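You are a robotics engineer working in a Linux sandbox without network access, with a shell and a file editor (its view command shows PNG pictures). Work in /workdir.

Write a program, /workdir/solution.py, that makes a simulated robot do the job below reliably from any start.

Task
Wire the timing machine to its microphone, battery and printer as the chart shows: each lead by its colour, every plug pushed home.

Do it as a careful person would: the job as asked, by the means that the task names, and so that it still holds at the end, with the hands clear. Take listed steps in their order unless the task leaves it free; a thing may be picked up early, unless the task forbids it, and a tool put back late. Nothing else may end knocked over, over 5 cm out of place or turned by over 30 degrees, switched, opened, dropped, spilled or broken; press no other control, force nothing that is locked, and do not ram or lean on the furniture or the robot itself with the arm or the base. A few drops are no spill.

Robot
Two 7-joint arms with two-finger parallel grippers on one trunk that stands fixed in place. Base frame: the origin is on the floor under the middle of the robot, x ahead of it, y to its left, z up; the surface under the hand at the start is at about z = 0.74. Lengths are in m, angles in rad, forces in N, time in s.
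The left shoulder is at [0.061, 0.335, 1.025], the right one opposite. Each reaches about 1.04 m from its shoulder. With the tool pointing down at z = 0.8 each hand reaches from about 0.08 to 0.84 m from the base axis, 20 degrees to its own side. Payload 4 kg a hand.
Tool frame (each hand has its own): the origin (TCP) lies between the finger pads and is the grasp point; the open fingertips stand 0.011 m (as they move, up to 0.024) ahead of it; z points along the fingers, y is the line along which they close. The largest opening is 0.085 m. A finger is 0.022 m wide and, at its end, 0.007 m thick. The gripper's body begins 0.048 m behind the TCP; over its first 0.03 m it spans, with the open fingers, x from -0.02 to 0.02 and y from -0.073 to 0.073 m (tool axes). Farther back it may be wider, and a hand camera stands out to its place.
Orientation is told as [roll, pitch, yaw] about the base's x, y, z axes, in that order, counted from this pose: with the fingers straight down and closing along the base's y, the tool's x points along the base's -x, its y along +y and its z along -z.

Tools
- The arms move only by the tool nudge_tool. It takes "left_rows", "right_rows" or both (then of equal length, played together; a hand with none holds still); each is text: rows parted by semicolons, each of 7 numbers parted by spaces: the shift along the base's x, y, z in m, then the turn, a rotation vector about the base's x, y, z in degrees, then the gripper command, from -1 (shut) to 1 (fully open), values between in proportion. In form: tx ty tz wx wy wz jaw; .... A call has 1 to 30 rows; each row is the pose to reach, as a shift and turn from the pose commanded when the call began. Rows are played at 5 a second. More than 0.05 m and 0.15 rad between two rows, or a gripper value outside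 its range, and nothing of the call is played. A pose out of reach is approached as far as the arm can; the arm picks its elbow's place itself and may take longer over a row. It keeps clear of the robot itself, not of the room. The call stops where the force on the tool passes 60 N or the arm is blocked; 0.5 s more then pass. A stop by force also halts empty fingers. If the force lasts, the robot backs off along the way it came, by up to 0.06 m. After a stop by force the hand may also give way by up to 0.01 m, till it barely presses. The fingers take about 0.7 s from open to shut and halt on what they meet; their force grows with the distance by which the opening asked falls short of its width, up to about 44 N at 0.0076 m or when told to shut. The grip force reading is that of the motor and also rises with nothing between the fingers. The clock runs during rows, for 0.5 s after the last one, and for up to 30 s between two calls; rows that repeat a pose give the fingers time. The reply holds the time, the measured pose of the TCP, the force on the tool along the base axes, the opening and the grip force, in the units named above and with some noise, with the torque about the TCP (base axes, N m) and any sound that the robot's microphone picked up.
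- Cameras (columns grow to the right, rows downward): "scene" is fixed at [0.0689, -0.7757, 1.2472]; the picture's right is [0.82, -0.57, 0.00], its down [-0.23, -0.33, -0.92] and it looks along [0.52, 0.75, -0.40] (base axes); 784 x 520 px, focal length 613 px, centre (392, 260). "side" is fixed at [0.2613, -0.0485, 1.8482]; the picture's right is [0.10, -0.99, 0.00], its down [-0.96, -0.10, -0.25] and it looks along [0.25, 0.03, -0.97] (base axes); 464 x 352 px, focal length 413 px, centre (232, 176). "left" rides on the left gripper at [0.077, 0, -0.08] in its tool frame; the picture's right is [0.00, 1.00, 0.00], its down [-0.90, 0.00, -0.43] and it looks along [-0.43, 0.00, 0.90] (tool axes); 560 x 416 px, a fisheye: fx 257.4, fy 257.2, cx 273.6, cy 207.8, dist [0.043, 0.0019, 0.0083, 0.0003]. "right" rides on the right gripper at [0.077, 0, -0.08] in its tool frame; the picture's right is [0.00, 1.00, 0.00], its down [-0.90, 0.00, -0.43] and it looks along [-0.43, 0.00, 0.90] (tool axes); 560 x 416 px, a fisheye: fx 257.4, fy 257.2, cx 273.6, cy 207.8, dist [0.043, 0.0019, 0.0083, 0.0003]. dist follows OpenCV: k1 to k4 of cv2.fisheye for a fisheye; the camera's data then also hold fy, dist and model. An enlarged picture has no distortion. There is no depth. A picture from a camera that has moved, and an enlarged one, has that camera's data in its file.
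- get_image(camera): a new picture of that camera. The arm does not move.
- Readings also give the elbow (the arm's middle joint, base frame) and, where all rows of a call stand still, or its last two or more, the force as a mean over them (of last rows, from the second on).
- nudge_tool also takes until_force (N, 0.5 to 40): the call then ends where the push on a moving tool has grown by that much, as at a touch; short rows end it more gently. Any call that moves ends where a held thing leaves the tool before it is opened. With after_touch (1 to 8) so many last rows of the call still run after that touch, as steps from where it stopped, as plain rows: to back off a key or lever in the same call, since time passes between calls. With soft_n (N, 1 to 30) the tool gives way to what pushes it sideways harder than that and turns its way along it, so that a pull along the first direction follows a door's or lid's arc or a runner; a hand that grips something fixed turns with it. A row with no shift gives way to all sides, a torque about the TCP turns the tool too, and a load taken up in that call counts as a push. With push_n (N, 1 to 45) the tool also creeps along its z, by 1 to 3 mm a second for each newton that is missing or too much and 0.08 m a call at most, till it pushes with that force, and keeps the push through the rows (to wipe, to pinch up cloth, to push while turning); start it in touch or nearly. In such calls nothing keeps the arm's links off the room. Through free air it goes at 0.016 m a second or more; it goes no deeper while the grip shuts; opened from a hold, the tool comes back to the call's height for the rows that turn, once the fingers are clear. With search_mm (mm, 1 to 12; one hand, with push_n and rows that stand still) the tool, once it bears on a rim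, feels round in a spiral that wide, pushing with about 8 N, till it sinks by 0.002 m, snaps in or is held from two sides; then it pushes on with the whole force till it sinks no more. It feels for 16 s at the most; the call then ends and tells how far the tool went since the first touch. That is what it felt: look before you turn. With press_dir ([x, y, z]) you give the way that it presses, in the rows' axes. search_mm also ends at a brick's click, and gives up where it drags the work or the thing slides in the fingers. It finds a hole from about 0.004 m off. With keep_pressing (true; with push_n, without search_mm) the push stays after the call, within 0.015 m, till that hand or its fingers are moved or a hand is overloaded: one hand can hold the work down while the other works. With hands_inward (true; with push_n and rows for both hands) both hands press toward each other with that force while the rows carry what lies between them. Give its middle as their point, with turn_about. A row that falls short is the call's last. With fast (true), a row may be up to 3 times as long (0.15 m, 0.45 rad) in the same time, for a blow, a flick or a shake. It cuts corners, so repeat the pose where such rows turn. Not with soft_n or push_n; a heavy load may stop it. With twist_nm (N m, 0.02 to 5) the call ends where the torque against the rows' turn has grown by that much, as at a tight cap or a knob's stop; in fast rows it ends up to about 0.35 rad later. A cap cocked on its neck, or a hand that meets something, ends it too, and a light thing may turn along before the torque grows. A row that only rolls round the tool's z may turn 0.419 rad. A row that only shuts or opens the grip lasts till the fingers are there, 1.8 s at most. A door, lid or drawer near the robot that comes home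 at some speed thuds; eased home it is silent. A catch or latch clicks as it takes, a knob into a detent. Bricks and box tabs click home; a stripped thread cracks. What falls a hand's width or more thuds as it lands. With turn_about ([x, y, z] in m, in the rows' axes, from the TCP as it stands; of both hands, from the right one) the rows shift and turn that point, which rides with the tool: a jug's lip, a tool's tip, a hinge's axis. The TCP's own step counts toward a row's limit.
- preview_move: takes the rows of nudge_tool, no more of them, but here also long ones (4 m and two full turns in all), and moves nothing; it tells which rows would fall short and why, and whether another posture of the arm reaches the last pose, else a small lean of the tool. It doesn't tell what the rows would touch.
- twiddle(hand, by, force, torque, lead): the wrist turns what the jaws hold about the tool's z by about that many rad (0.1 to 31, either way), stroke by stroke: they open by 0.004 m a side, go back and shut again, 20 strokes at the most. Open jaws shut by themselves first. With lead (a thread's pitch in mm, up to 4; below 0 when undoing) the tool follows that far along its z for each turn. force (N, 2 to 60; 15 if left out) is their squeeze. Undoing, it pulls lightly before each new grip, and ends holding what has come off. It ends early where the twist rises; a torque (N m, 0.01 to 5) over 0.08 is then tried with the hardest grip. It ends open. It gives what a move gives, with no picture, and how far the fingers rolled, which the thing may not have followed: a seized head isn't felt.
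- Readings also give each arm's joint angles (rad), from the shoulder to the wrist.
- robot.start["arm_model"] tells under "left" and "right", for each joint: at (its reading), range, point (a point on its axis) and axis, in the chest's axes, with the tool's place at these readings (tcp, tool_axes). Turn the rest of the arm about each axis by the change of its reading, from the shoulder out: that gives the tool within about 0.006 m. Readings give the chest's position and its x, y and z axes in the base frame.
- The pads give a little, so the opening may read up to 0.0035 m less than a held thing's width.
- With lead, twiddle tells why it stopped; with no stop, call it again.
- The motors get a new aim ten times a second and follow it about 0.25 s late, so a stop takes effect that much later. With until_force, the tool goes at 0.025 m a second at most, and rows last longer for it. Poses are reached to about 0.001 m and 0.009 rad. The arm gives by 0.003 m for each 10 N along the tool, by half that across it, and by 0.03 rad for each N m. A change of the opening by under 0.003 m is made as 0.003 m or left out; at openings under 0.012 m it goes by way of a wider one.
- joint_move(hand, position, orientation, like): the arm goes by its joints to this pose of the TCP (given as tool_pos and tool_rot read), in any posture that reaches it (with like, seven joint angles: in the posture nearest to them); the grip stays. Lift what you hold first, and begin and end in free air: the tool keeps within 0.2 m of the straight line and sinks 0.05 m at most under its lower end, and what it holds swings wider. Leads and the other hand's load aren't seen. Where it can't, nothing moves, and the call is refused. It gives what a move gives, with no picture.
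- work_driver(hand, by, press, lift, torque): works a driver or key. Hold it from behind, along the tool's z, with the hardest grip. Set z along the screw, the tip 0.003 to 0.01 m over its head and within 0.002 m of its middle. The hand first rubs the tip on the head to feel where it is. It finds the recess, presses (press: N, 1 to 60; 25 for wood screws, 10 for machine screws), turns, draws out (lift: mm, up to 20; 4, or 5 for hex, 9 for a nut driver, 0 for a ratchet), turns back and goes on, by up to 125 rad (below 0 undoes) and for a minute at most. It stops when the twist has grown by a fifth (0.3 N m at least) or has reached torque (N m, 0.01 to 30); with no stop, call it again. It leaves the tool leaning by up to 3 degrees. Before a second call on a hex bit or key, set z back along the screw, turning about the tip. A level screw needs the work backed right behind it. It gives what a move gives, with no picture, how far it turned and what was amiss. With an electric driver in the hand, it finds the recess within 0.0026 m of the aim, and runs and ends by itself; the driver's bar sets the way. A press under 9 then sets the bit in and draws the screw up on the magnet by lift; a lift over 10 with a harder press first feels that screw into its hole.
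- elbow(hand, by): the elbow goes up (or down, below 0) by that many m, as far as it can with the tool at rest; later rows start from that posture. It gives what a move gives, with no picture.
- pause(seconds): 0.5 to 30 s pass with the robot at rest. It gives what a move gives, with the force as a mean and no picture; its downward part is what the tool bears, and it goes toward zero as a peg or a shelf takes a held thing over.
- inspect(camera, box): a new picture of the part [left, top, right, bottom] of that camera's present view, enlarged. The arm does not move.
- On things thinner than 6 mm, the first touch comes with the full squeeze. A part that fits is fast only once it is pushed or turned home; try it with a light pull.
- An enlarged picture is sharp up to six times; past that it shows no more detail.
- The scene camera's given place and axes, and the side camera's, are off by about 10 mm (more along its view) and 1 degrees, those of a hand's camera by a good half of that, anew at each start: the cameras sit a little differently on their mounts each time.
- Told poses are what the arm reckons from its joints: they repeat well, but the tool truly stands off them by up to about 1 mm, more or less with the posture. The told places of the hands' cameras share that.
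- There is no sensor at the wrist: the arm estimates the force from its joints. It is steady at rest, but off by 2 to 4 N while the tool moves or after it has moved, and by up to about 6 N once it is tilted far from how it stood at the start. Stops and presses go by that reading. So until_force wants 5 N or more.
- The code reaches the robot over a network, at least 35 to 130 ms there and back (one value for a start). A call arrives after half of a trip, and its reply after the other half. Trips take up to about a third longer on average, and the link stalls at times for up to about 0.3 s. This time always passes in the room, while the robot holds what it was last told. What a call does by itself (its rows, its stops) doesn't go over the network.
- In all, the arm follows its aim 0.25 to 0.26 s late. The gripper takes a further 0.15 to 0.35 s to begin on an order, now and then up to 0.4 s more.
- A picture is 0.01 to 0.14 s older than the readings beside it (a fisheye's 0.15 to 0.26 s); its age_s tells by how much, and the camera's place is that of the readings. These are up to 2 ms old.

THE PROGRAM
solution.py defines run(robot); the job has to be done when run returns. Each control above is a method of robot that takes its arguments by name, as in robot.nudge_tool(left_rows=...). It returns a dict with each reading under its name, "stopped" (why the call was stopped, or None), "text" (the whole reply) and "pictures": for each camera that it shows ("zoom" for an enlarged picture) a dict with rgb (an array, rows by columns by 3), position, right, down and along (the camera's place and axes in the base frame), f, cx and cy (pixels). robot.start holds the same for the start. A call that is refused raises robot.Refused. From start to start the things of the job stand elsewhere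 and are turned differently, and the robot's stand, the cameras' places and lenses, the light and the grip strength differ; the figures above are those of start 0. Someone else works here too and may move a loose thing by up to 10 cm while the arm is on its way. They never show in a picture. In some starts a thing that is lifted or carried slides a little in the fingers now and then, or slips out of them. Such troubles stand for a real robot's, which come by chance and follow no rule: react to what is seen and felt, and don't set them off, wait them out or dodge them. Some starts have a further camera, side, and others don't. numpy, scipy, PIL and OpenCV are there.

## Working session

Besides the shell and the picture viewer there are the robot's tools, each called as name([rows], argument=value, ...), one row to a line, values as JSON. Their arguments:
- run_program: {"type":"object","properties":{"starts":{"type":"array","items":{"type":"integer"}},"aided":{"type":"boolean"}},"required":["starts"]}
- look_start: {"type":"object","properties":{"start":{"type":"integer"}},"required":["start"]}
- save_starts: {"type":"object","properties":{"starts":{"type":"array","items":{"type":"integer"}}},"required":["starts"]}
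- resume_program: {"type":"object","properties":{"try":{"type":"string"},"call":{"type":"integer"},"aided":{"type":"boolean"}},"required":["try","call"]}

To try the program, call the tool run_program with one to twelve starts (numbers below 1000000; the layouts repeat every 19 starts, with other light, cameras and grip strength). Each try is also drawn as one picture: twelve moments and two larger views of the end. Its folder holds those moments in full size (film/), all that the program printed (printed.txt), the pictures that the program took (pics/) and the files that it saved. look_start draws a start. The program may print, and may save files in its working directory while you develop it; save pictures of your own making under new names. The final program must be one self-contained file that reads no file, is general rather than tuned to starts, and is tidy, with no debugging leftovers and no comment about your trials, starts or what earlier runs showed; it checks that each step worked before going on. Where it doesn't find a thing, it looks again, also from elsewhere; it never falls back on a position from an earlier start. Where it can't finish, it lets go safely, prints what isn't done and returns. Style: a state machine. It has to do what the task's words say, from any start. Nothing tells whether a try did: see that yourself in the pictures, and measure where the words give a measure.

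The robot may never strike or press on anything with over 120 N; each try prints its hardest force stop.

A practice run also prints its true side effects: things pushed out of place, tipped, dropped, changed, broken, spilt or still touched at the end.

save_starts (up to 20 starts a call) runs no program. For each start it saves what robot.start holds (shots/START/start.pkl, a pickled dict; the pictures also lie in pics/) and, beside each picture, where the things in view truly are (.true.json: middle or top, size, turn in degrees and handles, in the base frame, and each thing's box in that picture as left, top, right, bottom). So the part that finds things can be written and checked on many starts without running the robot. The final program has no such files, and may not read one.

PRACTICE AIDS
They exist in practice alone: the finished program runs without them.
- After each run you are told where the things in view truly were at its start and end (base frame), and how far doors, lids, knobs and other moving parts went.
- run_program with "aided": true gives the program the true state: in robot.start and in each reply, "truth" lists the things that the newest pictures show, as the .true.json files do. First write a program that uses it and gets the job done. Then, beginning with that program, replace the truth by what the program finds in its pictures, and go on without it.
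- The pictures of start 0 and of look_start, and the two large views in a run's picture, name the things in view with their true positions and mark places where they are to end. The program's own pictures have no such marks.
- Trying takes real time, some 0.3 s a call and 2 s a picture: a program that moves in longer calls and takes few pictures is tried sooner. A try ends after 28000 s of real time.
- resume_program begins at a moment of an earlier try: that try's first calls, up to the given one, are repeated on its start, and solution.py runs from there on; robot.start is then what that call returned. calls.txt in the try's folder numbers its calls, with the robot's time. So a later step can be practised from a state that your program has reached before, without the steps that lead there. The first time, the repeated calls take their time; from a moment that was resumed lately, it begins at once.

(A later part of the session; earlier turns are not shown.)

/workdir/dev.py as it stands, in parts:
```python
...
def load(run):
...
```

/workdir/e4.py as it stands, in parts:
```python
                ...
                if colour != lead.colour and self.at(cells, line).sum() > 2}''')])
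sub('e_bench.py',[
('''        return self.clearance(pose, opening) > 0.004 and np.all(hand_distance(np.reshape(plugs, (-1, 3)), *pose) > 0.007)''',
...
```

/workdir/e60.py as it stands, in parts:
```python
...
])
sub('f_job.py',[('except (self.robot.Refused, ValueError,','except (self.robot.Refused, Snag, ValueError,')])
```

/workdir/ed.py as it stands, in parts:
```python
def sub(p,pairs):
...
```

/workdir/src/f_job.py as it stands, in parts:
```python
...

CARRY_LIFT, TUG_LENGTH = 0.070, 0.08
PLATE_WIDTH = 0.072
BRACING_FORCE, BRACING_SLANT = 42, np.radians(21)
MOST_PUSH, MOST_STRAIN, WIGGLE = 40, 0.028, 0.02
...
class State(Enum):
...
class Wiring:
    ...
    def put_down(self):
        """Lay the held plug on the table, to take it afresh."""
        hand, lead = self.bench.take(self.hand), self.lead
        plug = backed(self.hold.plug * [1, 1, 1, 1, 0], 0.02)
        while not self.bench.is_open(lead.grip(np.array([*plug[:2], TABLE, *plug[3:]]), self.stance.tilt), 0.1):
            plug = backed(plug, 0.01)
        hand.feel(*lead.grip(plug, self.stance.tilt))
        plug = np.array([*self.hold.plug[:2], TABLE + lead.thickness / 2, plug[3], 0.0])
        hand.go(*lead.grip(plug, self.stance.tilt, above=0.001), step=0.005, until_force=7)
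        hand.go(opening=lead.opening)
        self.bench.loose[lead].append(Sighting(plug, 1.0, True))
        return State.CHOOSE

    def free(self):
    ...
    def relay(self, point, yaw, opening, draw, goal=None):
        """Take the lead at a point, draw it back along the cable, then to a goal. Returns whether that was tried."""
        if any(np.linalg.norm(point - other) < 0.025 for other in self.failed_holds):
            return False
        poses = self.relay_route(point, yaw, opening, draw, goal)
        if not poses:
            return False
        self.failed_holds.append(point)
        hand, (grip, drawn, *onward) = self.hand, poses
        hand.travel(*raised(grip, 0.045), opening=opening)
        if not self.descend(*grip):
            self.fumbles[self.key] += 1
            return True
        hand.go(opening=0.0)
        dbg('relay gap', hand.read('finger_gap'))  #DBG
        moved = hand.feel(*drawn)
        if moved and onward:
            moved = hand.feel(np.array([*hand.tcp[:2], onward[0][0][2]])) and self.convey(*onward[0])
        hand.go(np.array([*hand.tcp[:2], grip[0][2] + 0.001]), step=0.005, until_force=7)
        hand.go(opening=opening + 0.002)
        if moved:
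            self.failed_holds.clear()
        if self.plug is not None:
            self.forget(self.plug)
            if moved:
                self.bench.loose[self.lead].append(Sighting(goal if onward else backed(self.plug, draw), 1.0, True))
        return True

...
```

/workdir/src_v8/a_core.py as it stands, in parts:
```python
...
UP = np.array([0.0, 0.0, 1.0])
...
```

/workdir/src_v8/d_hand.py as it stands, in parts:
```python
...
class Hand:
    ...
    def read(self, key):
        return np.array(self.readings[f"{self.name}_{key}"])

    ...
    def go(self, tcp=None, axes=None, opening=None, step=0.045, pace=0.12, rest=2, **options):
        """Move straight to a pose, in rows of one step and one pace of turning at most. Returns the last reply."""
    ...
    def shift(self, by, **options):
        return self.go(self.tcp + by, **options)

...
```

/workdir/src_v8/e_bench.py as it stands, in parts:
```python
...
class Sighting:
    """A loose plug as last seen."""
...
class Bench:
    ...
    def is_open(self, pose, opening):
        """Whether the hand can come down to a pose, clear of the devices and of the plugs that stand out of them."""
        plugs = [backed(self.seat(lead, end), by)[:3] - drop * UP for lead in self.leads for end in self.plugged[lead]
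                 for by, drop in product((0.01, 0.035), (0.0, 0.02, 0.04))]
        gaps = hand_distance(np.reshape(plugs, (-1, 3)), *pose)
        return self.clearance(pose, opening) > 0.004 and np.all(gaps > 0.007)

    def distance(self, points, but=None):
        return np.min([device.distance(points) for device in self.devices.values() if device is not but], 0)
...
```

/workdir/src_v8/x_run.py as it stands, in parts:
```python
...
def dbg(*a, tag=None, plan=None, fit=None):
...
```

```bash
cd /workdir && cat t59.py && cat src/x_rec.py src/x_run.py && grep -c "== FREE" runs/030_*/dbg.txt runs/031_*/dbg.txt | tr '\n' ' '; grep -c "== PUT_DOWN" runs/030_*/dbg.txt runs/031_*/dbg.txt | tr '\n' ' '
```

```text
import pickle,glob,re,sys,numpy as np
G=[]
for run in sorted(sum((glob.glob(a) for a in sys.argv[1:]),[])):
    L=pickle.load(open(run+'/log.pkl','rb')); txt=open(run+'/dbg.txt').read()
    st=[(int(m[1]),m[2],m[3],m[4]) for m in re.finditer(r'^(\d+) == (\w+) (\w+) (\w+)',txt,re.M)]
    heard={}; other=[]
    for i,(n,kw,r,tag) in enumerate(L):
        h=r.get('heard')
        if h:
            s=[x for x in st if x[0]<i][-1]
            if 'snap' in str(h): heard.setdefault(s[2:],[]).append(s[1])
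            else: other.append((i,s[1],s[2],str(h)[:60]))
    last={(m[1],m[2]):float(m[3]) for m in re.finditer(r'examine (\w+) (\d) \[\s*([-\d.]+)',txt)}
    G+=list(last.values())
    miss=[(k,v) for k,v in last.items() if k not in heard]
    if miss or other or len(last)!=10: print(run[5:],len(last),'no snap:',miss,other)
print(len(G),np.percentile(G,[0,1,5,50,95,100]).round(2))


import pickle as _pickle, time as _time
_CAP = 1600
class _Rec:
    def __init__(s, robot):
        s._r = robot; s.start = robot.start; s.Refused = robot.Refused; s.log = [('start', {}, robot.start, '')]; s.tag = ''
    def __getattr__(s, name):
        f = getattr(s._r, name)
        def g(**kw):
            if len(s.log) > _CAP: raise RuntimeError('call cap')
            r = f(**kw)
            s.log.append((name, kw, {k: v for k, v in r.items() if k != 'text' or name != 'nudge_tool'}, s.tag)); return r
        return g
    def save(s):
        out = []
        for n, kw, r, tag in s.log:
            r = dict(r)
            if 'pictures' in r:
                r['pictures'] = {c: dict(p, rgb=cv2.imencode('.jpg', p['rgb'], [cv2.IMWRITE_JPEG_QUALITY, 98, cv2.IMWRITE_JPEG_SAMPLING_FACTOR, cv2.IMWRITE_JPEG_SAMPLING_FACTOR_444])[1]) for c, p in r['pictures'].items()}
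            out.append((n, kw, r, tag))
        _pickle.dump(out, open('log.pkl', 'wb'))


import traceback as _tb
_R = None; _OUT = []; _FITS = []
def dbg(*a, tag=None, plan=None, fit=None):
    if tag is not None: _R.tag = tag
    f = lambda x: ('%.4f' % x if isinstance(x, (float, np.floating)) else np.array2string(x, precision=3, suppress_small=True, max_line_width=300) if isinstance(x, np.ndarray) else str(x))
    _OUT.append('%d ' % (len(_R.log) - 1) + ' '.join(f(x) for x in a))
    if fit is not None: v, l, p, h = fit; _FITS.append(('fit', len(_R.log) - 1, a[0], v.picture['f'], v.tcp, v.axes, v.eye, v.frame, l.colour, p, h))
    if plan is not None:
        im = np.zeros_like(plan.rgb); im[plan.seen] = (50, 40, 30); im[plan.seen & plan.table] = (120, 90, 60); im[plan.mat] = (90, 110, 130)
        for c, m in plan.colours.items(): im[m] = {'yellow': (255, 255, 0), 'blue': (0, 0, 255), 'red': (255, 0, 0), 'white': (255, 255, 255), 'green': (0, 255, 0)}[c]
        _FITS.append(('plan', len(_R.log) - 1, cv2.imencode('.png', im)[1], plan.origin, plan.plugs, plan.view.eye))
def run(robot):
    global _R
    _R = robot = _Rec(robot); del _OUT[:], _FITS[:]
    w = Wiring(robot)
    try:
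        w.run()
    except Exception:
        _OUT.append(_tb.format_exc()); print(_tb.format_exc()[-600:])
    finally:
        b = w.bench; robot.save()
        open('dbg.txt', 'w').write('\n'.join(_OUT) + '\n')
        _pickle.dump(dict(mount={h.name: h.mount for h in b.hands}, lift={h.name: h.lift for h in b.hands}, tint={h.name: h.mat_tint for h in b.hands}, dev={n: d.pose for n, d in b.devices.items()}, fits=_FITS), open('notes.pkl', 'wb'))
runs/030_start75/dbg.txt:2 runs/030_start76/dbg.txt:2 runs/030_start77/dbg.txt:1 runs/030_start78/dbg.txt:2 runs/030_start79/dbg.txt:1 runs/030_start80/dbg.txt:0 runs/030_start81/dbg.txt:0 runs/030_start83/dbg.txt:1 runs/030_start84/dbg.txt:2 runs/030_start85/dbg.txt:0 runs/030_start86/dbg.txt:1 runs/030_start87/dbg.txt:4 runs/031_start88/dbg.txt:1 runs/031_start89/dbg.txt:2 runs/031_start90/dbg.txt:0 runs/031_start91/dbg.txt:2 runs/031_start92/dbg.txt:1 runs/031_start93/dbg.txt:1 runs/031_start94/dbg.txt:1 runs/031_start95/dbg.txt:2 runs/031_start96/dbg.txt:2 runs/031_start97/dbg.txt:3 runs/031_start98/dbg.txt:1 runs/031_start99/dbg.txt:0 runs/030_start75/dbg.txt:0 runs/030_start76/dbg.txt:0 runs/030_start77/dbg.txt:0 runs/030_start78/dbg.txt:0 runs/030_start79/dbg.txt:0 runs/030_start80/dbg.txt:0 runs/030_start81/dbg.txt:0 runs/030_start83/dbg.txt:0 runs/030_start84/dbg.txt:0 runs/030_start85/dbg.txt:0 runs/030_start86/dbg.txt:0 runs/030_start87/dbg.txt:0 runs/031_start88/dbg.txt:0 runs/031_start89/dbg.txt:0 runs/031_start90/dbg.txt:0 runs/031_start91/dbg.txt:0 runs/031_start92/dbg.txt:0 runs/031_start93/dbg.txt:0 runs/031_start94/dbg.txt:0 runs/031_start95/dbg.txt:0 runs/031_start96/dbg.txt:0 runs/031_start97/dbg.txt:0 runs/031_start98/dbg.txt:0 runs/031_start99/dbg.txt:0 
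```

```bash
cd /workdir && sed -n 398,425p runs/031_start98/dbg.txt | cut -c1-400; cat > t60.py <<'EOF'
import pickle,sys,numpy as np
np.set_printoptions(precision=4,suppress=True,linewidth=200)
L=pickle.load(open(sys.argv[1]+'/log.pkl','rb'))
for i in range(int(sys.argv[2]),int(sys.argv[3])):
    n,kw,r,tag=L[i]
    h='left' if 'left_rows' in kw else 'right'
    if n=='nudge_tool':
        print(i,h,r['time_s'],np.array(r[h+'_tool_pos']),np.array(r[h+'_tool_rot']),np.array(r[h+'_contact_force']),r[h+'_finger_gap'],r['stopped'],r.get('heard'),len(kw[h+'_rows'].split(';')),{k:v for k,v in kw.items() if 'rows' not in k})
EOF
python3 t60.py runs/031_start98 570 586
```

```text
564 == CHOOSE blue 0 left
564 [(0.0, 'yellow', 1)]
564 == INSPECT yellow 1 left
566 locate timing machine 0 [ 0.636  0.201 -0.016 -0.   ] [-0.083  0.189 -0.851 -0.001]
568 survey left [0.445 0.257] [('yellow', [0.445, 0.245, -1.152], 0.89, True, [])]
569 overhead [ 0.444  0.245  0.746 -1.172  0.   ] 1.0000 True
569 == FREE yellow 1 left
569 free [ 0.444  0.245  0.746 -1.172  0.   ] [ 0.445  0.217  0.746 -0.3    0.   ] 13
570 free by left [0.438 0.258 0.746] -1.1722 0.0000 0.0220 0.0000
575 descend [-0.513  0.402 -0.402] [-2.24  1.32  0.33]
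576 relay gap 0.013
581 == CHOOSE yellow 1 left
581 [(3.5, 'yellow', 1)]
581 == INSPECT yellow 1 right
587 locate timing machine 0 [ 0.636  0.2   -0.021  0.   ] [-0.903 -0.358 -5.285  0.019]
589 survey right [0.442 0.221] [('yellow', [0.464, 0.206, -0.942], 0.88, True, [])]
590 overhead [ 0.463  0.205  0.746 -0.985  0.   ] 1.0000 True
590 == CHOOSE yellow 1 right
590 [(6.5, 'yellow', 1)]
590 == INSPECT yellow 1 left
594 locate timing machine 0 [ 0.636  0.201 -0.017 -0.   ] [ 0.724  0.245  4.517 -0.002]
596 survey left [0.465 0.217] [('yellow', [0.465, 0.206, -0.942], 0.88, True, [])]
597 overhead [ 0.464  0.205  0.746 -0.982  0.   ] 0.9923 True
598 stance left [34.  0.] 12
598 == GRASP yellow 1 left
602 near [ 0.498 -0.149  0.288] [-0.01   0.903] 1.0000
605 descend [-0.18   0.026 -0.231] [-0.26  2.47  2.61]
607 held 0.013 [-1.428 -0.23  -0.105] [ 0.108 -1.232] 1.0000
571 left 953.3 [0.4387 0.2584 0.9303] [-0.002 -0.007 -1.176] [-2.1  1.9 -1. ] 0.0221 None None 10 {}
572 left 954.9 [0.4377 0.2573 0.8089] [ 0.002  0.    -1.173] [-1.7  1.4  0.7] 0.0221 None None 5 {}
573 left 956.1 [0.4389 0.2576 0.8089] [ 0.002  0.    -1.173] [-3.4  1.8  1. ] 0.0221 None None 3 {}
574 left 959.1 [0.4383 0.2581 0.7705] [-0.003  0.002 -1.168] [-1.5  1.7  1. ] 0.0221 None None 12 {'until_force': 9}
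575 left 961.1 [0.4378 0.2581 0.764 ] [-0.003  0.002 -1.168] [-2.4  0.9  0.3] 0.0221 None None 7 {'until_force': 7}
576 left 962.7 [0.4386 0.2581 0.7642] [-0.004  0.002 -1.177] [-1.6  1.4  0.9] 0.0128 None None 3 {}
577 left 964.1 [0.4359 0.2614 0.7723] [ 0.004  0.    -1.168] [-0.6  2.4  0.9] 0.0128 None None 3 {'until_force': 7}
578 left 967.2 [0.4359 0.2618 0.8246] [ 0.004  0.    -1.168] [-1.4  2.2 -0.8] 0.0128 None None 7 {'until_force': 7}
579 left 969.8 [0.4323 0.221  0.8238] [ 0.     0.002 -0.297] [-1.1  1.7 -1. ] 0.0128 None None 10 {'until_force': 7}
580 left 973.2 [0.4318 0.2212 0.7658] [ 0.     0.002 -0.297] [-0.8  2.7  0.7] 0.0128 None None 14 {'until_force': 7}
581 left 975.2 [0.4319 0.2213 0.7659] [ 0.     0.002 -0.297] [-0.9  2.3  0.8] 0.024 None None 3 {}
582 left 982.4 [0.432  0.2219 0.9299] [-0.002  0.    -0.297] [-1.4  1.9 -0.2] 0.0237 None thud 11 {'until_force': 6}
583 left 984.0 [0.4321 0.2215 0.9298] [ 0.     0.    -0.297] [-1.6  2.   0. ] 0.0848 None None 1 {}
584 left 986.8 [0.4403 0.4795 1.0689] [ 0.     0.    -0.002] [-1.8  1.4  0.6] 0.0848 None None 7 {}
```

```bash
cd /workdir && cat > p1.py <<'EOF'
from ed import sub
sub('e_bench.py',[("np.all(gaps > 0.007)\n\n    def distance","np.all(gaps > max(0.007, opening / 2 - 0.01))\n\n    def distance")])
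sub('f_job.py',[
("CARRY_LIFT, TUG_LENGTH = 0.070, 0.08\n","CARRY_LIFT, TUG_LENGTH = 0.070, 0.08\nWIDE_OPENING = 0.050\n"),
("""        hand.go(opening=lead.opening)
        self.bench.loose[lead].append(Sighting(plug, 1.0, True))
        return State.CHOOSE
""","""        self.leave_lying(lead.opening)
        self.bench.loose[lead].append(Sighting(plug, 1.0, True))
        return State.CHOOSE

    def leave_lying(self, opening):
        \"\"\"Let go on the table and open wider just above it, lest a plug that springs round jams in the fingers.\"\"\"
        hand = self.hand
        hand.go(opening=opening)
        hand.shift(0.018 * UP, step=0.01)
        if self.bench.is_open((hand.tcp, hand.axes), WIDE_OPENING):
            hand.go(opening=WIDE_OPENING)
        dbg('left lying', hand.read('finger_gap'), hand.force)  #DBG
"""),
("""        hand.go(opening=opening + 0.002)
        if moved:""","""        self.leave_lying(opening + 0.002)
        if moved:"""),
])
EOF
python3 p1.py && diff -r src src_v8; ./mk.sh && echo built
```

```text
diff -r src/e_bench.py src_v8/e_bench.py
87c87
<         return self.clearance(pose, opening) > 0.004 and np.all(gaps > max(0.007, opening / 2 - 0.01))
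---
>         return self.clearance(pose, opening) > 0.004 and np.all(gaps > 0.007)
diff -r src/f_job.py src_v8/f_job.py
6d5
< WIDE_OPENING = 0.050
535c534
<         self.leave_lying(lead.opening)
---
>         hand.go(opening=lead.opening)
539,547d537
<     def leave_lying(self, opening):
<         """Let go on the table and open wider just above it, lest a plug that springs round jams in the fingers."""
<         hand = self.hand
<         hand.go(opening=opening)
<         hand.shift(0.018 * UP, step=0.01)
<         if self.bench.is_open((hand.tcp, hand.axes), WIDE_OPENING):
<             hand.go(opening=WIDE_OPENING)
<         dbg('left lying', hand.read('finger_gap'), hand.force)  #DBG
< 
638c628
<         self.leave_lying(opening + 0.002)
---
>         hand.go(opening=opening + 0.002)
built
```

run_program(starts=[98,100,101,102,103,104,105,106,107,108,109,110])

```text
start 98: the program ran to its end; ended at 1260 s after 731 calls; force stops 0; side effects: none; picture: runs/032_start98/film.png
truly, at the start (base frame, m): yellow lead middle [0.353, 0.326, 0.743]; yellow plug middle [0.469, 0.333, 0.747], turned -108.0 degrees; yellow plug middle [0.443, 0.253, 0.746], turned -108.0 degrees; blue lead middle [0.446, 0.342, 0.743]; blue plug middle [0.558, 0.361, 0.746], turned -102.0 degrees; blue plug middle [0.54, 0.279, 0.746], turned -102.0 degrees; red lead middle [0.446, 0.085, 0.744]; red plug middle [0.536, 0.151, 0.746], turned -78.0 degrees; red plug middle [0.557, 0.07, 0.746], turned -76.0 degrees; white lead middle [0.435, 0.061, 0.743]; white plug middle [0.537, 0.115, 0.745], turned -81.0 degrees; white plug middle [0.539, 0.031, 0.745], turned -84.0 degrees; green lead middle [0.444, -0.131, 0.743]; green plug middle [0.548,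 -0.088, 0.746], turned -89.0 degrees; green plug middle [0.549, -0.172, 0.746], turned -89.0 degrees; microphone stand middle [0.674, 0.395, 0.797], turned -87.0 degrees
truly, at the end (base frame, m): yellow lead middle [0.521, 0.34, 0.766]; yellow plug middle [0.612, 0.417, 0.78], turned -87.0 degrees; yellow plug middle [0.635, 0.27, 0.78], turned -87.0 degrees; blue lead middle [0.518, 0.284, 0.76]; blue plug middle [0.607, 0.365, 0.78], turned -86.0 degrees; blue plug middle [0.629, 0.22, 0.78], turned -88.0 degrees; red lead middle [0.521, 0.104, 0.761]; red plug middle [0.629, 0.17, 0.78], turned -87.0 degrees; red plug middle [0.61, 0.029, 0.78], turned -90.0 degrees; white lead middle [0.525, 0.015, 0.765]; white plug middle [0.631, 0.119, 0.78], turned -86.0 degrees; white plug middle [0.595, -0.105, 0.78], turned -97.0 degrees; green lead middle [0.501, -0.082, 0.76]; green plug middle [0.61, -0.023, 0.78], turned -90.0 degrees; green plug middle [0.591, -0.157, 0.78], turned -96.0 degrees; microphone stand middle [0.674, 0.395, 0.797], turned -87.0 degrees
All ten plugs are home.

start 100: the program ran to its end; ended at 1047 s after 634 calls; force stops 0; side effects: none; picture: runs/032_start100/film.png
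truly, at the start (base frame, m): yellow lead middle [0.43, 0.382, 0.743]; yellow plug middle [0.546, 0.383, 0.746], turned -111.0 degrees; yellow plug middle [0.516, 0.304, 0.747], turned -111.0 degrees; blue lead middle [0.486, 0.287, 0.743]; blue plug middle [0.594, 0.325, 0.746], turned -92.0 degrees; blue plug middle [0.59, 0.241, 0.746], turned -92.0 degrees; red lead middle [0.402, 0.186, 0.743]; red plug middle [0.511, 0.213, 0.746], turned -98.0 degrees; red plug middle [0.5, 0.13, 0.746], turned -98.0 degrees; white lead middle [0.405, -0.005, 0.743]; white plug middle [0.499, 0.056, 0.745], turned -80.0 degrees; white plug middle [0.514, -0.027, 0.745], turned -80.0 degrees; green lead middle [0.484, -0.308, 0.743]; green plug middle [0.547, -0.216, 0.746], turned -57.0 degrees; green plug middle [0.593, -0.286, 0.746], turned -57.0 degrees; microphone stand middle [0.701, 0.323, 0.797], turned -87.0 degrees
truly, at the end (base frame, m): yellow lead middle [0.542, 0.278, 0.764]; yellow plug middle [0.64, 0.347, 0.78], turned -87.0 degrees; yellow plug middle [0.652, 0.213, 0.78], turned -95.0 degrees; blue lead middle [0.535, 0.23, 0.76]; blue plug middle [0.634, 0.294, 0.78], turned -87.0 degrees; blue plug middle [0.639, 0.164, 0.78], turned -95.0 degrees; red lead middle [0.522, 0.055, 0.761]; red plug middle [0.633, 0.113, 0.78], turned -93.0 degrees; red plug middle [0.608, -0.023, 0.78], turned -93.0 degrees; white lead middle [0.542, -0.053, 0.762]; white plug middle [0.63, 0.063, 0.78], turned -92.0 degrees; white plug middle [0.619, -0.172, 0.78], turned -86.0 degrees; green lead middle [0.517, -0.155, 0.76]; green plug middle [0.605, -0.076, 0.78], turned -92.0 degrees; green plug middle [0.624, -0.224, 0.78], turned -86.0 degrees; black seal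 ring middle [0.66, -0.651, 0.758], turned -90.0 degrees
All ten plugs are home.

start 101: the program ran to its end; ended at 1183 s after 698 calls; force stops 0; side effects: none; picture: runs/032_start101/film.png
truly, at the start (base frame, m): yellow lead middle [0.312, 0.16, 0.743]; yellow plug middle [0.403, 0.232, 0.746], turned -73.0 degrees; yellow plug middle [0.428, 0.152, 0.746], turned -73.0 degrees; blue lead middle [0.383, 0.022, 0.743]; blue plug middle [0.475, 0.09, 0.746], turned -75.0 degrees; blue plug middle [0.496, 0.008, 0.746], turned -75.0 degrees; red lead middle [0.37, -0.048, 0.748]; red plug middle [0.482, -0.036, 0.746], turned -110.0 degrees; red plug middle [0.454, -0.115, 0.746], turned -110.0 degrees; white lead middle [0.263, -0.061, 0.742]; white plug middle [0.371, -0.092, 0.745], turned -128.0 degrees; white plug middle [0.319, -0.158, 0.745], turned -128.0 degrees; green lead middle [0.343, -0.412, 0.743]; green plug middle [0.398, -0.314, 0.746], turned -51.0 degrees; green plug middle [0.45, -0.38, 0.746], turned -51.0 degrees; strip printer middle [0.61, -0.341, 0.787], turned -89.0 degrees
truly, at the end (base frame, m): yellow lead middle [0.445, 0.134, 0.765]; yellow plug middle [0.526, 0.211, 0.78], turned -88.0 degrees; yellow plug middle [0.569, 0.071, 0.78], turned -99.0 degrees; blue lead middle [0.437, 0.08, 0.761]; blue plug middle [0.519, 0.159, 0.78], turned -88.0 degrees; blue plug middle [0.553, 0.022, 0.78], turned -98.0 degrees; red lead middle [0.433, -0.089, 0.762]; red plug middle [0.544, -0.027, 0.78], turned -98.0 degrees; red plug middle [0.516, -0.167, 0.779], turned -97.0 degrees; white lead middle [0.453, -0.193, 0.771]; white plug middle [0.536, -0.076, 0.78], turned -97.0 degrees; white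 plug middle [0.535, -0.316, 0.78], turned -90.0 degrees; green lead middle [0.427, -0.297, 0.761]; green plug middle [0.51, -0.219, 0.78], turned -96.0 degrees; green plug middle [0.537, -0.369, 0.78], turned -89.0 degrees; strip printer middle [0.61, -0.341, 0.787], turned -89.0 degrees
All ten plugs are home.

start 102: the program ran to its end; ended at 1178 s after 700 calls; force stops 0; side effects: none; picture: runs/032_start102/film.png
truly, at the start (base frame, m): yellow lead middle [0.32, 0.332, 0.743]; yellow plug middle [0.383, 0.429, 0.746], turned -55.0 degrees; yellow plug middle [0.432, 0.36, 0.746], turned -54.0 degrees; blue lead middle [0.317, 0.217, 0.743]; blue plug middle [0.398, 0.297, 0.746], turned -67.0 degrees; blue plug middle [0.431, 0.22, 0.746], turned -67.0 degrees; red lead middle [0.318, 0.116, 0.743]; red plug middle [0.422, 0.158, 0.746], turned -90.0 degrees; red plug middle [0.422, 0.074, 0.746], turned -90.0 degrees; white lead middle [0.386, 0.043, 0.744]; white plug middle [0.49, 0.07, 0.745], turned -94.0 degrees; white plug middle [0.484, -0.013, 0.745], turned -94.0 degrees; green lead middle [0.25, -0.073, 0.742]; green plug middle [0.346, -0.016, 0.746], turned -82.0 degrees; green plug middle [0.359, -0.099, 0.746], turned -82.0 degrees; microphone stand middle [0.571, 0.385, 0.797], turned -80.0 degrees
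truly, at the end (base frame, m): yellow lead middle [0.397, 0.335, 0.764]; yellow plug middle [0.501, 0.412, 0.78], turned -81.0 degrees; yellow plug middle [0.5, 0.272, 0.78], turned -89.0 degrees; blue lead middle [0.395, 0.286, 0.761]; blue plug middle [0.5, 0.359, 0.78], turned -81.0 degrees; blue plug middle [0.492, 0.222, 0.78], turned -89.0 degrees; red lead middle [0.416, 0.093, 0.761]; red plug middle [0.492, 0.171, 0.78], turned -87.0 degrees; red plug middle [0.536, 0.032, 0.78], turned -96.0 degrees; white lead middle [0.435, 0.0, 0.763]; white plug middle [0.493, 0.121, 0.78], turned -86.0 degrees; white plug middle [0.546, -0.109, 0.78], turned -94.0 degrees; green lead middle [0.438, -0.088, 0.761]; green plug middle [0.53, -0.019, 0.78], turned -96.0 degrees; green plug middle [0.543, -0.161, 0.78], turned -94.0 degrees; microphone stand middle [0.564, 0.395, 0.797], turned -81.0 degrees
All ten plugs are home.

start 103: the program ran to its end; ended at 1133 s after 691 calls; force stops 0; side effects: none; picture: runs/032_start103/film.png
truly, at the start (base frame, m): yellow lead middle [0.346, 0.166, 0.743]; yellow plug middle [0.45, 0.216, 0.746], turned -86.0 degrees; yellow plug middle [0.457, 0.132, 0.746], turned -86.0 degrees; blue lead middle [0.325, 0.03, 0.743]; blue plug middle [0.431, 0.071, 0.746], turned -90.0 degrees; blue plug middle [0.43, -0.013, 0.746], turned -90.0 degrees; red lead middle [0.333, -0.137, 0.743]; red plug middle [0.413, -0.058, 0.746], turned -67.0 degrees; red plug middle [0.445, -0.135, 0.746], turned -67.0 degrees; white lead middle [0.342, -0.253, 0.746]; white plug middle [0.439, -0.2, 0.745], turned -85.0 degrees; white plug middle [0.447, -0.283, 0.745], turned -85.0 degrees; green lead middle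 [0.231, -0.268, 0.74]; green plug middle [0.328, -0.213, 0.746], turned -83.0 degrees; green plug middle [0.339, -0.296, 0.746], turned -83.0 degrees; timing machine middle [0.58, -0.001, 0.811], turned -93.0 degrees
truly, at the end (base frame, m): yellow lead middle [0.418, 0.137, 0.761]; yellow plug middle [0.518, 0.207, 0.78], turned -82.0 degrees; yellow plug middle [0.525, 0.076, 0.78], turned -93.0 degrees; blue lead middle [0.414, 0.088, 0.761]; blue plug middle [0.517, 0.154, 0.78], turned -82.0 degrees; blue plug middle [0.514, 0.027, 0.78], turned -92.0 degrees; red lead middle [0.413, -0.096, 0.76]; red plug middle [0.51, -0.023, 0.78], turned -92.0 degrees; red plug middle [0.511, -0.171, 0.779], turned -91.0 degrees; white lead middle [0.438, -0.191, 0.766]; white plug middle [0.507, -0.073, 0.78], turned -91.0 degrees; white plug middle [0.54, -0.304, 0.78], turned -95.0 degrees; green lead middle [0.425, -0.294, 0.762]; green plug middle [0.511, -0.224, 0.78], turned -90.0 degrees; green plug middle [0.536, -0.356, 0.781], turned -95.0 degrees; strip printer middle [0.612, -0.336, 0.787], turned -94.0 degrees
All ten plugs are home.

start 104: the program ran to its end; ended at 1149 s after 667 calls; force stops 0; side effects: none; picture: runs/032_start104/film.png
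truly, at the start (base frame, m): yellow lead middle [0.469, 0.201, 0.743]; yellow plug middle [0.551, 0.284, 0.746], turned -66.0 degrees; yellow plug middle [0.584, 0.207, 0.746], turned -64.0 degrees; blue lead middle [0.453, 0.091, 0.743]; blue plug middle [0.564, 0.119, 0.746], turned -93.0 degrees; blue plug middle [0.553, 0.05, 0.746], turned -94.0 degrees; red lead middle [0.535, -0.103, 0.743]; red plug middle [0.643, -0.083, 0.746], turned -99.0 degrees; red plug middle [0.629, -0.167, 0.746], turned -105.0 degrees; white lead middle [0.538, -0.094, 0.745]; white plug middle [0.639, -0.05, 0.745], turned -89.0 degrees; white plug middle [0.643, -0.134, 0.745], turned -90.0 degrees; green lead middle [0.521, -0.289, 0.743]; green plug middle [0.634, -0.282, 0.746], turned -109.0 degrees; green plug middle [0.607, -0.361, 0.746], turned -109.0 degrees
truly, at the end (base frame, m): yellow lead middle [0.615, 0.2, 0.761]; yellow plug middle [0.727, 0.281, 0.78], turned -75.0 degrees; yellow plug middle [0.703, 0.117, 0.78], turned -96.0 degrees; blue lead middle [0.612, 0.155, 0.762]; blue plug middle [0.731, 0.229, 0.78], turned -76.0 degrees; blue plug middle [0.69, 0.069, 0.78], turned -97.0 degrees; red lead middle [0.587, -0.074, 0.762]; red plug middle [0.683, 0.018, 0.78], turned -94.0 degrees; red plug middle [0.669, -0.124, 0.78], turned -89.0 degrees; white lead middle [0.605, -0.131, 0.767]; white plug middle [0.678, -0.031, 0.779], turned -96.0 degrees; white plug middle [0.698, -0.267, 0.78], turned -116.0 degrees; green lead middle [0.575, -0.234, 0.761]; green plug middle [0.67, -0.176, 0.78], turned -89.0 degrees; green plug middle [0.677, -0.314, 0.78], turned -115.0 degrees
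All ten plugs are home.

start 105: the program ran to its end; ended at 1211 s after 715 calls; force stops 0; side effects: none; picture: runs/032_start105/film.png
truly, at the start (base frame, m): yellow lead middle [0.443, 0.278, 0.743]; yellow plug middle [0.546, 0.332, 0.746], turned -84.0 degrees; yellow plug middle [0.555, 0.248, 0.746], turned -84.0 degrees; blue lead middle [0.392, 0.107, 0.743]; blue plug middle [0.5, 0.144, 0.746], turned -93.0 degrees; blue plug middle [0.496, 0.06, 0.746], turned -93.0 degrees; red lead middle [0.385, -0.085, 0.744]; red plug middle [0.465, -0.009, 0.746], turned -64.0 degrees; red plug middle [0.492, -0.067, 0.746], turned -62.0 degrees; white lead middle [0.403, -0.163, 0.743]; white plug middle [0.512, -0.151, 0.745], turned -107.0 degrees; white plug middle [0.493, -0.23, 0.745], turned -105.0 degrees; green lead middle [0.307, -0.166, 0.742]; green plug middle [0.418, -0.162, 0.746], turned -105.0 degrees; green plug middle [0.391, -0.243, 0.746], turned -116.0 degrees; timing machine middle [0.644, 0.045, 0.811], turned -83.0 degrees
truly, at the end (base frame, m): yellow lead middle [0.49, 0.188, 0.763]; yellow plug middle [0.604, 0.258, 0.78], turned -92.0 degrees; yellow plug middle [0.578, 0.113, 0.78], turned -83.0 degrees; blue lead middle [0.485, 0.136, 0.76]; blue plug middle [0.593, 0.206, 0.78], turned -91.0 degrees; blue plug middle [0.575, 0.063, 0.78], turned -85.0 degrees; red lead middle [0.467, -0.055, 0.759]; red plug middle [0.579, 0.012, 0.78], turned -83.0 degrees; red plug middle [0.551, -0.124, 0.779], turned -85.0 degrees; white lead middle [0.489, -0.148, 0.766]; white plug middle [0.585, -0.037, 0.78], turned -83.0 degrees; white plug middle [0.572, -0.259, 0.78], turned -93.0 degrees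; green lead middle [0.464, -0.25, 0.761]; green plug middle [0.556, -0.176, 0.78], turned -84.0 degrees; green plug middle [0.571, -0.311, 0.78], turned -92.0 degrees; strip printer middle [0.646, -0.287, 0.787], turned -92.0 degrees
All ten plugs are home.

start 106: the program ran to its end; ended at 1487 s after 868 calls; force stops 0; side effects: none; picture: runs/032_start106/film.png
truly, at the start (base frame, m): yellow lead middle [0.351, 0.3, 0.743]; yellow plug middle [0.434, 0.381, 0.746], turned -67.0 degrees; yellow plug middle [0.467, 0.304, 0.746], turned -67.0 degrees; blue lead middle [0.349, 0.158, 0.743]; blue plug middle [0.463, 0.157, 0.746], turned -112.0 degrees; blue plug middle [0.431, 0.079, 0.746], turned -112.0 degrees; red lead middle [0.396, 0.096, 0.744]; red plug middle [0.508, 0.106, 0.746], turned -107.0 degrees; red plug middle [0.483, 0.025, 0.746], turned -107.0 degrees; white lead middle [0.37, -0.111, 0.744]; white plug middle [0.445, -0.028, 0.745], turned -64.0 degrees; white plug middle [0.482, -0.103, 0.745], turned -64.0 degrees; green lead middle [0.315, -0.2, 0.743]; green plug middle [0.421, -0.164, 0.746], turned -95.0 degrees; green plug middle [0.417, -0.247, 0.746], turned -94.0 degrees; timing machine middle [0.612, 0.132, 0.811], turned -95.0 degrees
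truly, at the end (base frame, m): yellow lead middle [0.472, 0.293, 0.761]; yellow plug middle [0.585, 0.359, 0.78], turned -87.0 degrees; yellow plug middle [0.562, 0.212, 0.78], turned -96.0 degrees; blue lead middle [0.464, 0.243, 0.761]; blue plug middle [0.58, 0.306, 0.78], turned -86.0 degrees; blue plug middle [0.548, 0.163, 0.78], turned -95.0 degrees; red lead middle [0.454, 0.045, 0.76]; red plug middle [0.542, 0.114, 0.78], turned -95.0 degrees; red plug middle [0.562, -0.024, 0.78], turned -91.0 degrees; white lead middle [0.469, -0.064, 0.762]; white plug middle [0.536, 0.063, 0.78], turned -92.0 degrees; white plug middle [0.565, -0.173, 0.78], turned -94.0 degrees; green lead middle [0.47, -0.128, 0.76]; green plug middle [0.561, -0.076, 0.78], turned -90.0 degrees; green plug middle [0.562, -0.225, 0.779], turned -95.0 degrees; microphone stand middle [0.647, 0.336, 0.797], turned -87.0 degrees
All ten plugs are home.

start 107: the program ran to its end; ended at 1168 s after 686 calls; force stops 0; side effects: none; picture: runs/032_start107/film.png
truly, at the start (base frame, m): yellow lead middle [0.372, 0.36, 0.743]; yellow plug middle [0.488, 0.367, 0.746], turned -108.0 degrees; yellow plug middle [0.463, 0.287, 0.746], turned -108.0 degrees; blue lead middle [0.361, 0.176, 0.743]; blue plug middle [0.475, 0.18, 0.746], turned -110.0 degrees; blue plug middle [0.447, 0.101, 0.746], turned -110.0 degrees; red lead middle [0.407, 0.079, 0.744]; red plug middle [0.515, 0.075, 0.746], turned -112.0 degrees; red plug middle [0.484, -0.003, 0.746], turned -112.0 degrees; white lead middle [0.302, 0.005, 0.742]; white plug middle [0.414, 0.003, 0.745], turned -113.0 degrees; white plug middle [0.381, -0.074, 0.745], turned -113.0 degrees; green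 lead middle [0.333, -0.243, 0.743]; green plug middle [0.445, -0.231, 0.746], turned -106.0 degrees; green plug middle [0.422, -0.312, 0.746], turned -106.0 degrees; timing machine middle [0.632, 0.102, 0.811], turned -87.0 degrees
truly, at the end (base frame, m): yellow lead middle [0.487, 0.25, 0.763]; yellow plug middle [0.606, 0.314, 0.78], turned -90.0 degrees; yellow plug middle [0.57, 0.174, 0.78], turned -88.0 degrees; blue lead middle [0.481, 0.2, 0.761]; blue plug middle [0.597, 0.262, 0.78], turned -90.0 degrees; blue plug middle [0.564, 0.124, 0.78], turned -88.0 degrees; red lead middle [0.461, 0.006, 0.76]; red plug middle [0.565, 0.074, 0.78], turned -87.0 degrees; red plug middle [0.551, -0.073, 0.78], turned -89.0 degrees; white lead middle [0.468, -0.088, 0.766]; white plug middle [0.567, 0.024, 0.78], turned -87.0 degrees; white plug middle [0.543, -0.2, 0.78], turned -92.0 degrees; green lead middle [0.447, -0.185, 0.76]; green plug middle [0.552, -0.125, 0.78], turned -88.0 degrees; green plug middle [0.542, -0.252, 0.78], turned -92.0 degrees; microphone stand middle [0.666, 0.288, 0.797], turned -90.0 degrees
All ten plugs are home.

start 108: the program ran to its end; ended at 1161 s after 703 calls; force stops 0; side effects: none; picture: runs/032_start108/film.png
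truly, at the start (base frame, m): yellow lead middle [0.396, 0.37, 0.743]; yellow plug middle [0.511, 0.354, 0.746], turned -119.0 degrees; yellow plug middle [0.471, 0.281, 0.746], turned -119.0 degrees; blue lead middle [0.439, 0.26, 0.743]; blue plug middle [0.553, 0.262, 0.746], turned -111.0 degrees; blue plug middle [0.523, 0.183, 0.746], turned -111.0 degrees; red lead middle [0.472, 0.051, 0.743]; red plug middle [0.575, 0.096, 0.746], turned -88.0 degrees; red plug middle [0.578, 0.012, 0.746], turned -88.0 degrees; white lead middle [0.474, -0.11, 0.743]; white plug middle [0.558, -0.036, 0.745], turned -71.0 degrees; white plug middle [0.585, -0.116, 0.745], turned -71.0 degrees; green lead middle [0.472, -0.229, 0.743]; green plug middle [0.564, -0.163, 0.746], turned -77.0 degrees; green plug middle [0.583, -0.245, 0.746], turned -77.0 degrees; microphone stand middle [0.681, 0.332, 0.797], turned -90.0 degrees
truly, at the end (base frame, m): yellow lead middle [0.519, 0.277, 0.764]; yellow plug middle [0.621, 0.358, 0.78], turned -90.0 degrees; yellow plug middle [0.619, 0.208, 0.78], turned -80.0 degrees; blue lead middle [0.517, 0.225, 0.762]; blue plug middle [0.612, 0.306, 0.78], turned -89.0 degrees; blue plug middle [0.619, 0.158, 0.78], turned -80.0 degrees; red lead middle [0.534, 0.042, 0.761]; red plug middle [0.627, 0.108, 0.78], turned -79.0 degrees; red plug middle [0.641, -0.015, 0.78], turned -100.0 degrees; white lead middle [0.547, -0.059, 0.764]; white plug middle [0.636, 0.058, 0.78], turned -78.0 degrees; white plug middle [0.633, -0.169, 0.78], turned -92.0 degrees; green lead middle [0.536, -0.138, 0.761]; green plug middle [0.632, -0.066, 0.78], turned -100.0 degrees; green plug middle [0.633, -0.221, 0.78], turned -91.0 degrees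; microphone stand middle [0.681, 0.332, 0.797], turned -90.0 degrees
All ten plugs are home.

start 109: the program ran to its end; ended at 1232 s after 749 calls; force stops 0; side effects: none; picture: runs/032_start109/film.png
truly, at the start (base frame, m): yellow lead middle [0.448, 0.383, 0.743]; yellow plug middle [0.56, 0.351, 0.746], turned -127.0 degrees; yellow plug middle [0.509, 0.284, 0.746], turned -127.0 degrees; blue lead middle [0.437, 0.158, 0.743]; blue plug middle [0.544, 0.198, 0.746], turned -91.0 degrees; blue plug middle [0.542, 0.114, 0.746], turned -91.0 degrees; red lead middle [0.403, 0.118, 0.744]; red plug middle [0.509, 0.151, 0.746], turned -94.0 degrees; red plug middle [0.504, 0.066, 0.746], turned -97.0 degrees; white lead middle [0.447, -0.122, 0.743]; white plug middle [0.549, -0.076, 0.745], turned -88.0 degrees; white plug middle [0.552, -0.16, 0.745], turned -88.0 degrees; green lead middle [0.319, -0.154, 0.737]; green plug middle [0.43, -0.137, 0.746], turned -103.0 degrees; green plug middle [0.41, -0.218, 0.746], turned -104.0 degrees; timing machine middle [0.682, 0.098, 0.811], turned -86.0 degrees
truly, at the end (base frame, m): yellow lead middle [0.53, 0.246, 0.763]; yellow plug middle [0.64, 0.325, 0.78], turned -84.0 degrees; yellow plug middle [0.623, 0.17, 0.78], turned -87.0 degrees; blue lead middle [0.527, 0.197, 0.761]; blue plug middle [0.637, 0.272, 0.78], turned -84.0 degrees; blue plug middle [0.617, 0.12, 0.78], turned -88.0 degrees; red lead middle [0.522, -0.006, 0.761]; red plug middle [0.617, 0.07, 0.78], turned -87.0 degrees; red plug middle [0.624, -0.077, 0.78], turned -92.0 degrees; white lead middle [0.541, -0.099, 0.762]; white plug middle [0.62, 0.019, 0.78], turned -85.0 degrees; white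 plug middle [0.634, -0.215, 0.78], turned -96.0 degrees; green lead middle [0.526, -0.195, 0.76]; green plug middle [0.622, -0.129, 0.78], turned -91.0 degrees; green plug middle [0.629, -0.267, 0.78], turned -96.0 degrees; microphone stand middle [0.703, 0.305, 0.797], turned -84.0 degrees
All ten plugs are home.

start 110: the program ran to its end; ended at 1209 s after 698 calls; force stops 0; side effects: none; picture: runs/032_start110/film.png
truly, at the start (base frame, m): yellow lead middle [0.368, 0.367, 0.743]; yellow plug middle [0.466, 0.428, 0.746], turned -79.0 degrees; yellow plug middle [0.482, 0.346, 0.746], turned -79.0 degrees; blue lead middle [0.379, 0.13, 0.743]; blue plug middle [0.493, 0.142, 0.746], turned -105.0 degrees; blue plug middle [0.468, 0.062, 0.746], turned -106.0 degrees; red lead middle [0.285, 0.16, 0.743]; red plug middle [0.398, 0.198, 0.746], turned -92.0 degrees; red plug middle [0.379, 0.115, 0.746], turned -88.0 degrees; white lead middle [0.239, 0.081, 0.742]; white plug middle [0.338, 0.068, 0.745], turned -125.0 degrees; white plug middle [0.322, -0.005, 0.745], turned -120.0 degrees; green lead middle [0.313, -0.259, 0.743]; green plug middle [0.382, -0.171, 0.746], turned -61.0 degrees; green plug middle [0.424, -0.244, 0.746], turned -60.0 degrees; timing machine middle [0.616, 0.146, 0.811], turned -85.0 degrees
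truly, at the end (base frame, m): yellow lead middle [0.452, 0.291, 0.761]; yellow plug middle [0.552, 0.367, 0.78], turned -95.0 degrees; yellow plug middle [0.552, 0.217, 0.78], turned -86.0 degrees; blue lead middle [0.445, 0.237, 0.761]; blue plug middle [0.538, 0.316, 0.78], turned -95.0 degrees; blue plug middle [0.548, 0.167, 0.78], turned -86.0 degrees; red lead middle [0.442, 0.06, 0.76]; red plug middle [0.55, 0.116, 0.78], turned -85.0 degrees; red plug middle [0.52, -0.03, 0.78], turned -85.0 degrees; white lead middle [0.446, -0.038, 0.765]; white plug middle [0.553, 0.067, 0.78], turned -86.0 degrees; white plug middle [0.514, -0.159, 0.78], turned -107.0 degrees; green lead middle [0.413, -0.131, 0.761]; green plug middle [0.525, -0.082, 0.78], turned -85.0 degrees; green plug middle [0.499, -0.208, 0.78], turned -107.0 degrees; microphone stand middle [0.609, 0.335, 0.797], turned -95.0 degrees
All ten plugs are home.
```

```bash
cd /workdir && python3 t59.py 'runs/032_*'; cat odd.sh; ./odd.sh runs/032_* | cut -c1-200 | head -80; grep -h "left lying" runs/032_*/dbg.txt
```

```text
120 [-0.58 -0.41 -0.23  0.36  0.84  1.1 ]
#!/bin/bash
# the unusual lines of runs
for r in "$@"; do echo "# $r"; grep -E "== (FREE|TUG|PUT_DOWN|REGRIP|DRAW_BACK|MAKE_ROOM|SCAN)|NOT |FELT|BLOCKED|False$|brace False|carried False|socket None|Error|skip|unseen|relay gap|free by|SNAG|BY OUTLINE" $r/dbg.txt | grep -v "drive\|entry\|survey" | cut -c1-110 | sed 's/  */ /g' | tr '\n' ';' | fold -w 2000; echo; done
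# runs/032_start100
25 skip (0.22, -25, 22, -20);66 == SCAN None None None;
# runs/032_start101
68 == SCAN None None None;132 overhead [ 0.409 -0.305 0.745 0.671 0. ] 0.8400 False;408 overhead [ 0.383 -0.1 0.745 0.699 0. ] 0.7899 False;408 == FREE white 0 left;409 free by left [ 0.342 -0.135 0.7
# runs/032_start102
25 skip (0.22, -25, 22, -20);66 == MAKE_ROOM None None None;85 == SCAN None None left;479 overhead [ 0.393 0.44 0.746 0.846 -0. ] 0.3333 False;598 overhead [0.391 0.436 0.746 0.959 0. ] 0.4645 False;5
# runs/032_start103
68 == SCAN None None None;193 overhead [ 0.443 0.072 0.746 -0.004 0. ] 1.0000 False;491 == DRAW_BACK green 1 left;528 overhead [ 0.443 -0.012 0.746 -0.004 0. ] 1.0000 False;528 == FREE blue 1 right;52
# runs/032_start104
25 skip (0.22, -25, 22, -20);66 == MAKE_ROOM None None None;90 == SCAN None None left;
# runs/032_start105
68 == MAKE_ROOM None None None;87 == SCAN None None left;623 == FREE white 0 right;624 free by right [ 0.483 -0.155 0.745] 0.1713 0.0000 0.0140 0.0000;630 relay gap 0.003;
# runs/032_start106
25 skip (0.22, -25, 22, -20);66 == MAKE_ROOM None None None;85 == SCAN None None left;279 overhead [ 0.437 -0.137 0.745 0.234 0. ] 1.0000 False;550 == SCAN white 0 right;589 overhead [ 0.524 -0.174 0.
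# runs/032_start107
68 == SCAN None None None;583 overhead [ 0.43 -0.003 0.745 -0.39 -0. ] 0.6331 False;583 == FREE white 0 right;584 free by right [0.38 0.015 0.745] 0.1128 0.0000 0.0140 0.0000;596 overhead [0.426 0.03 
# runs/032_start108
68 == SCAN None None None;411 socket None 0.6426;411 == PUT_DOWN blue 1 right;429 == FREE yellow 1 left;430 free by left [0.462 0.242 0.746] -1.2186 0.0000 0.0220 -0.2094;436 relay gap 0.013;617 overh
# runs/032_start109
68 == MAKE_ROOM None None None;87 == SCAN None None left;429 FELT right [0.53 0.199 0.821] [0.53 0.198 0.835] [-0.4 -1.2 -3.1];430 carried False 0. [-59.148 -68.705 39.816] [ 0.21 -0.56 -3.88];431 == 
# runs/032_start110
68 == SCAN None None None;311 overhead [ 0.492 0.08 0.746 -0.935 0. ] 0.9925 False;539 overhead [ 0.492 0.079 0.746 -0.935 0. ] 1.0000 False;606 overhead [ 0.492 0.08 0.746 -0.936 0. ] 1.0000 False;60
# runs/032_start98
22 skip (0.16, 0, 2, 0);23 skip (0.22, -25, 22, -20);64 == SCAN None None None;560 == FREE yellow 1 left;561 free by left [0.438 0.257 0.746] -1.1553 0.0000 0.0220 0.0000;567 relay gap 0.013;589 overh
422 left lying 0.05 [0.78 0.89 0.59]
544 left lying 0.05 [-0.34 -0.39 -0.64]
619 left lying 0.05 [-1.36 -1.53 -0.45]
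614 left lying 0.051 [ 0.05 -0.51 -1.51]
542 left lying 0.05 [-0.98  1.4   0.18]
614 left lying 0.05 [-1.15 -0.27 -0.15]
637 left lying 0.05 [-0.27  1.84  1.56]
604 left lying 0.05 [-0.73  0.6  -1.24]
625 left lying 0.05 [-0.95  1.71 -2.37]
697 left lying 0.05 [-0.84 -2.02  0.71]
724 left lying 0.05 [-0.69 -0.12 -0.87]
610 left lying 0.05 [-0.15 -0.64 -1.04]
420 left lying 0.05 [-1.12 -0.31 -0.74]
443 left lying 0.05 [-0.64 -0.17 -0.8 ]
631 left lying 0.05 [-1.13  0.33 -0.18]
620 left lying 0.05 [-0.43  0.86  0.46]
574 left lying 0.05 [-1.66  1.42 -0.43]
603 left lying 0.05 [-1.2   2.57 -0.31]
```

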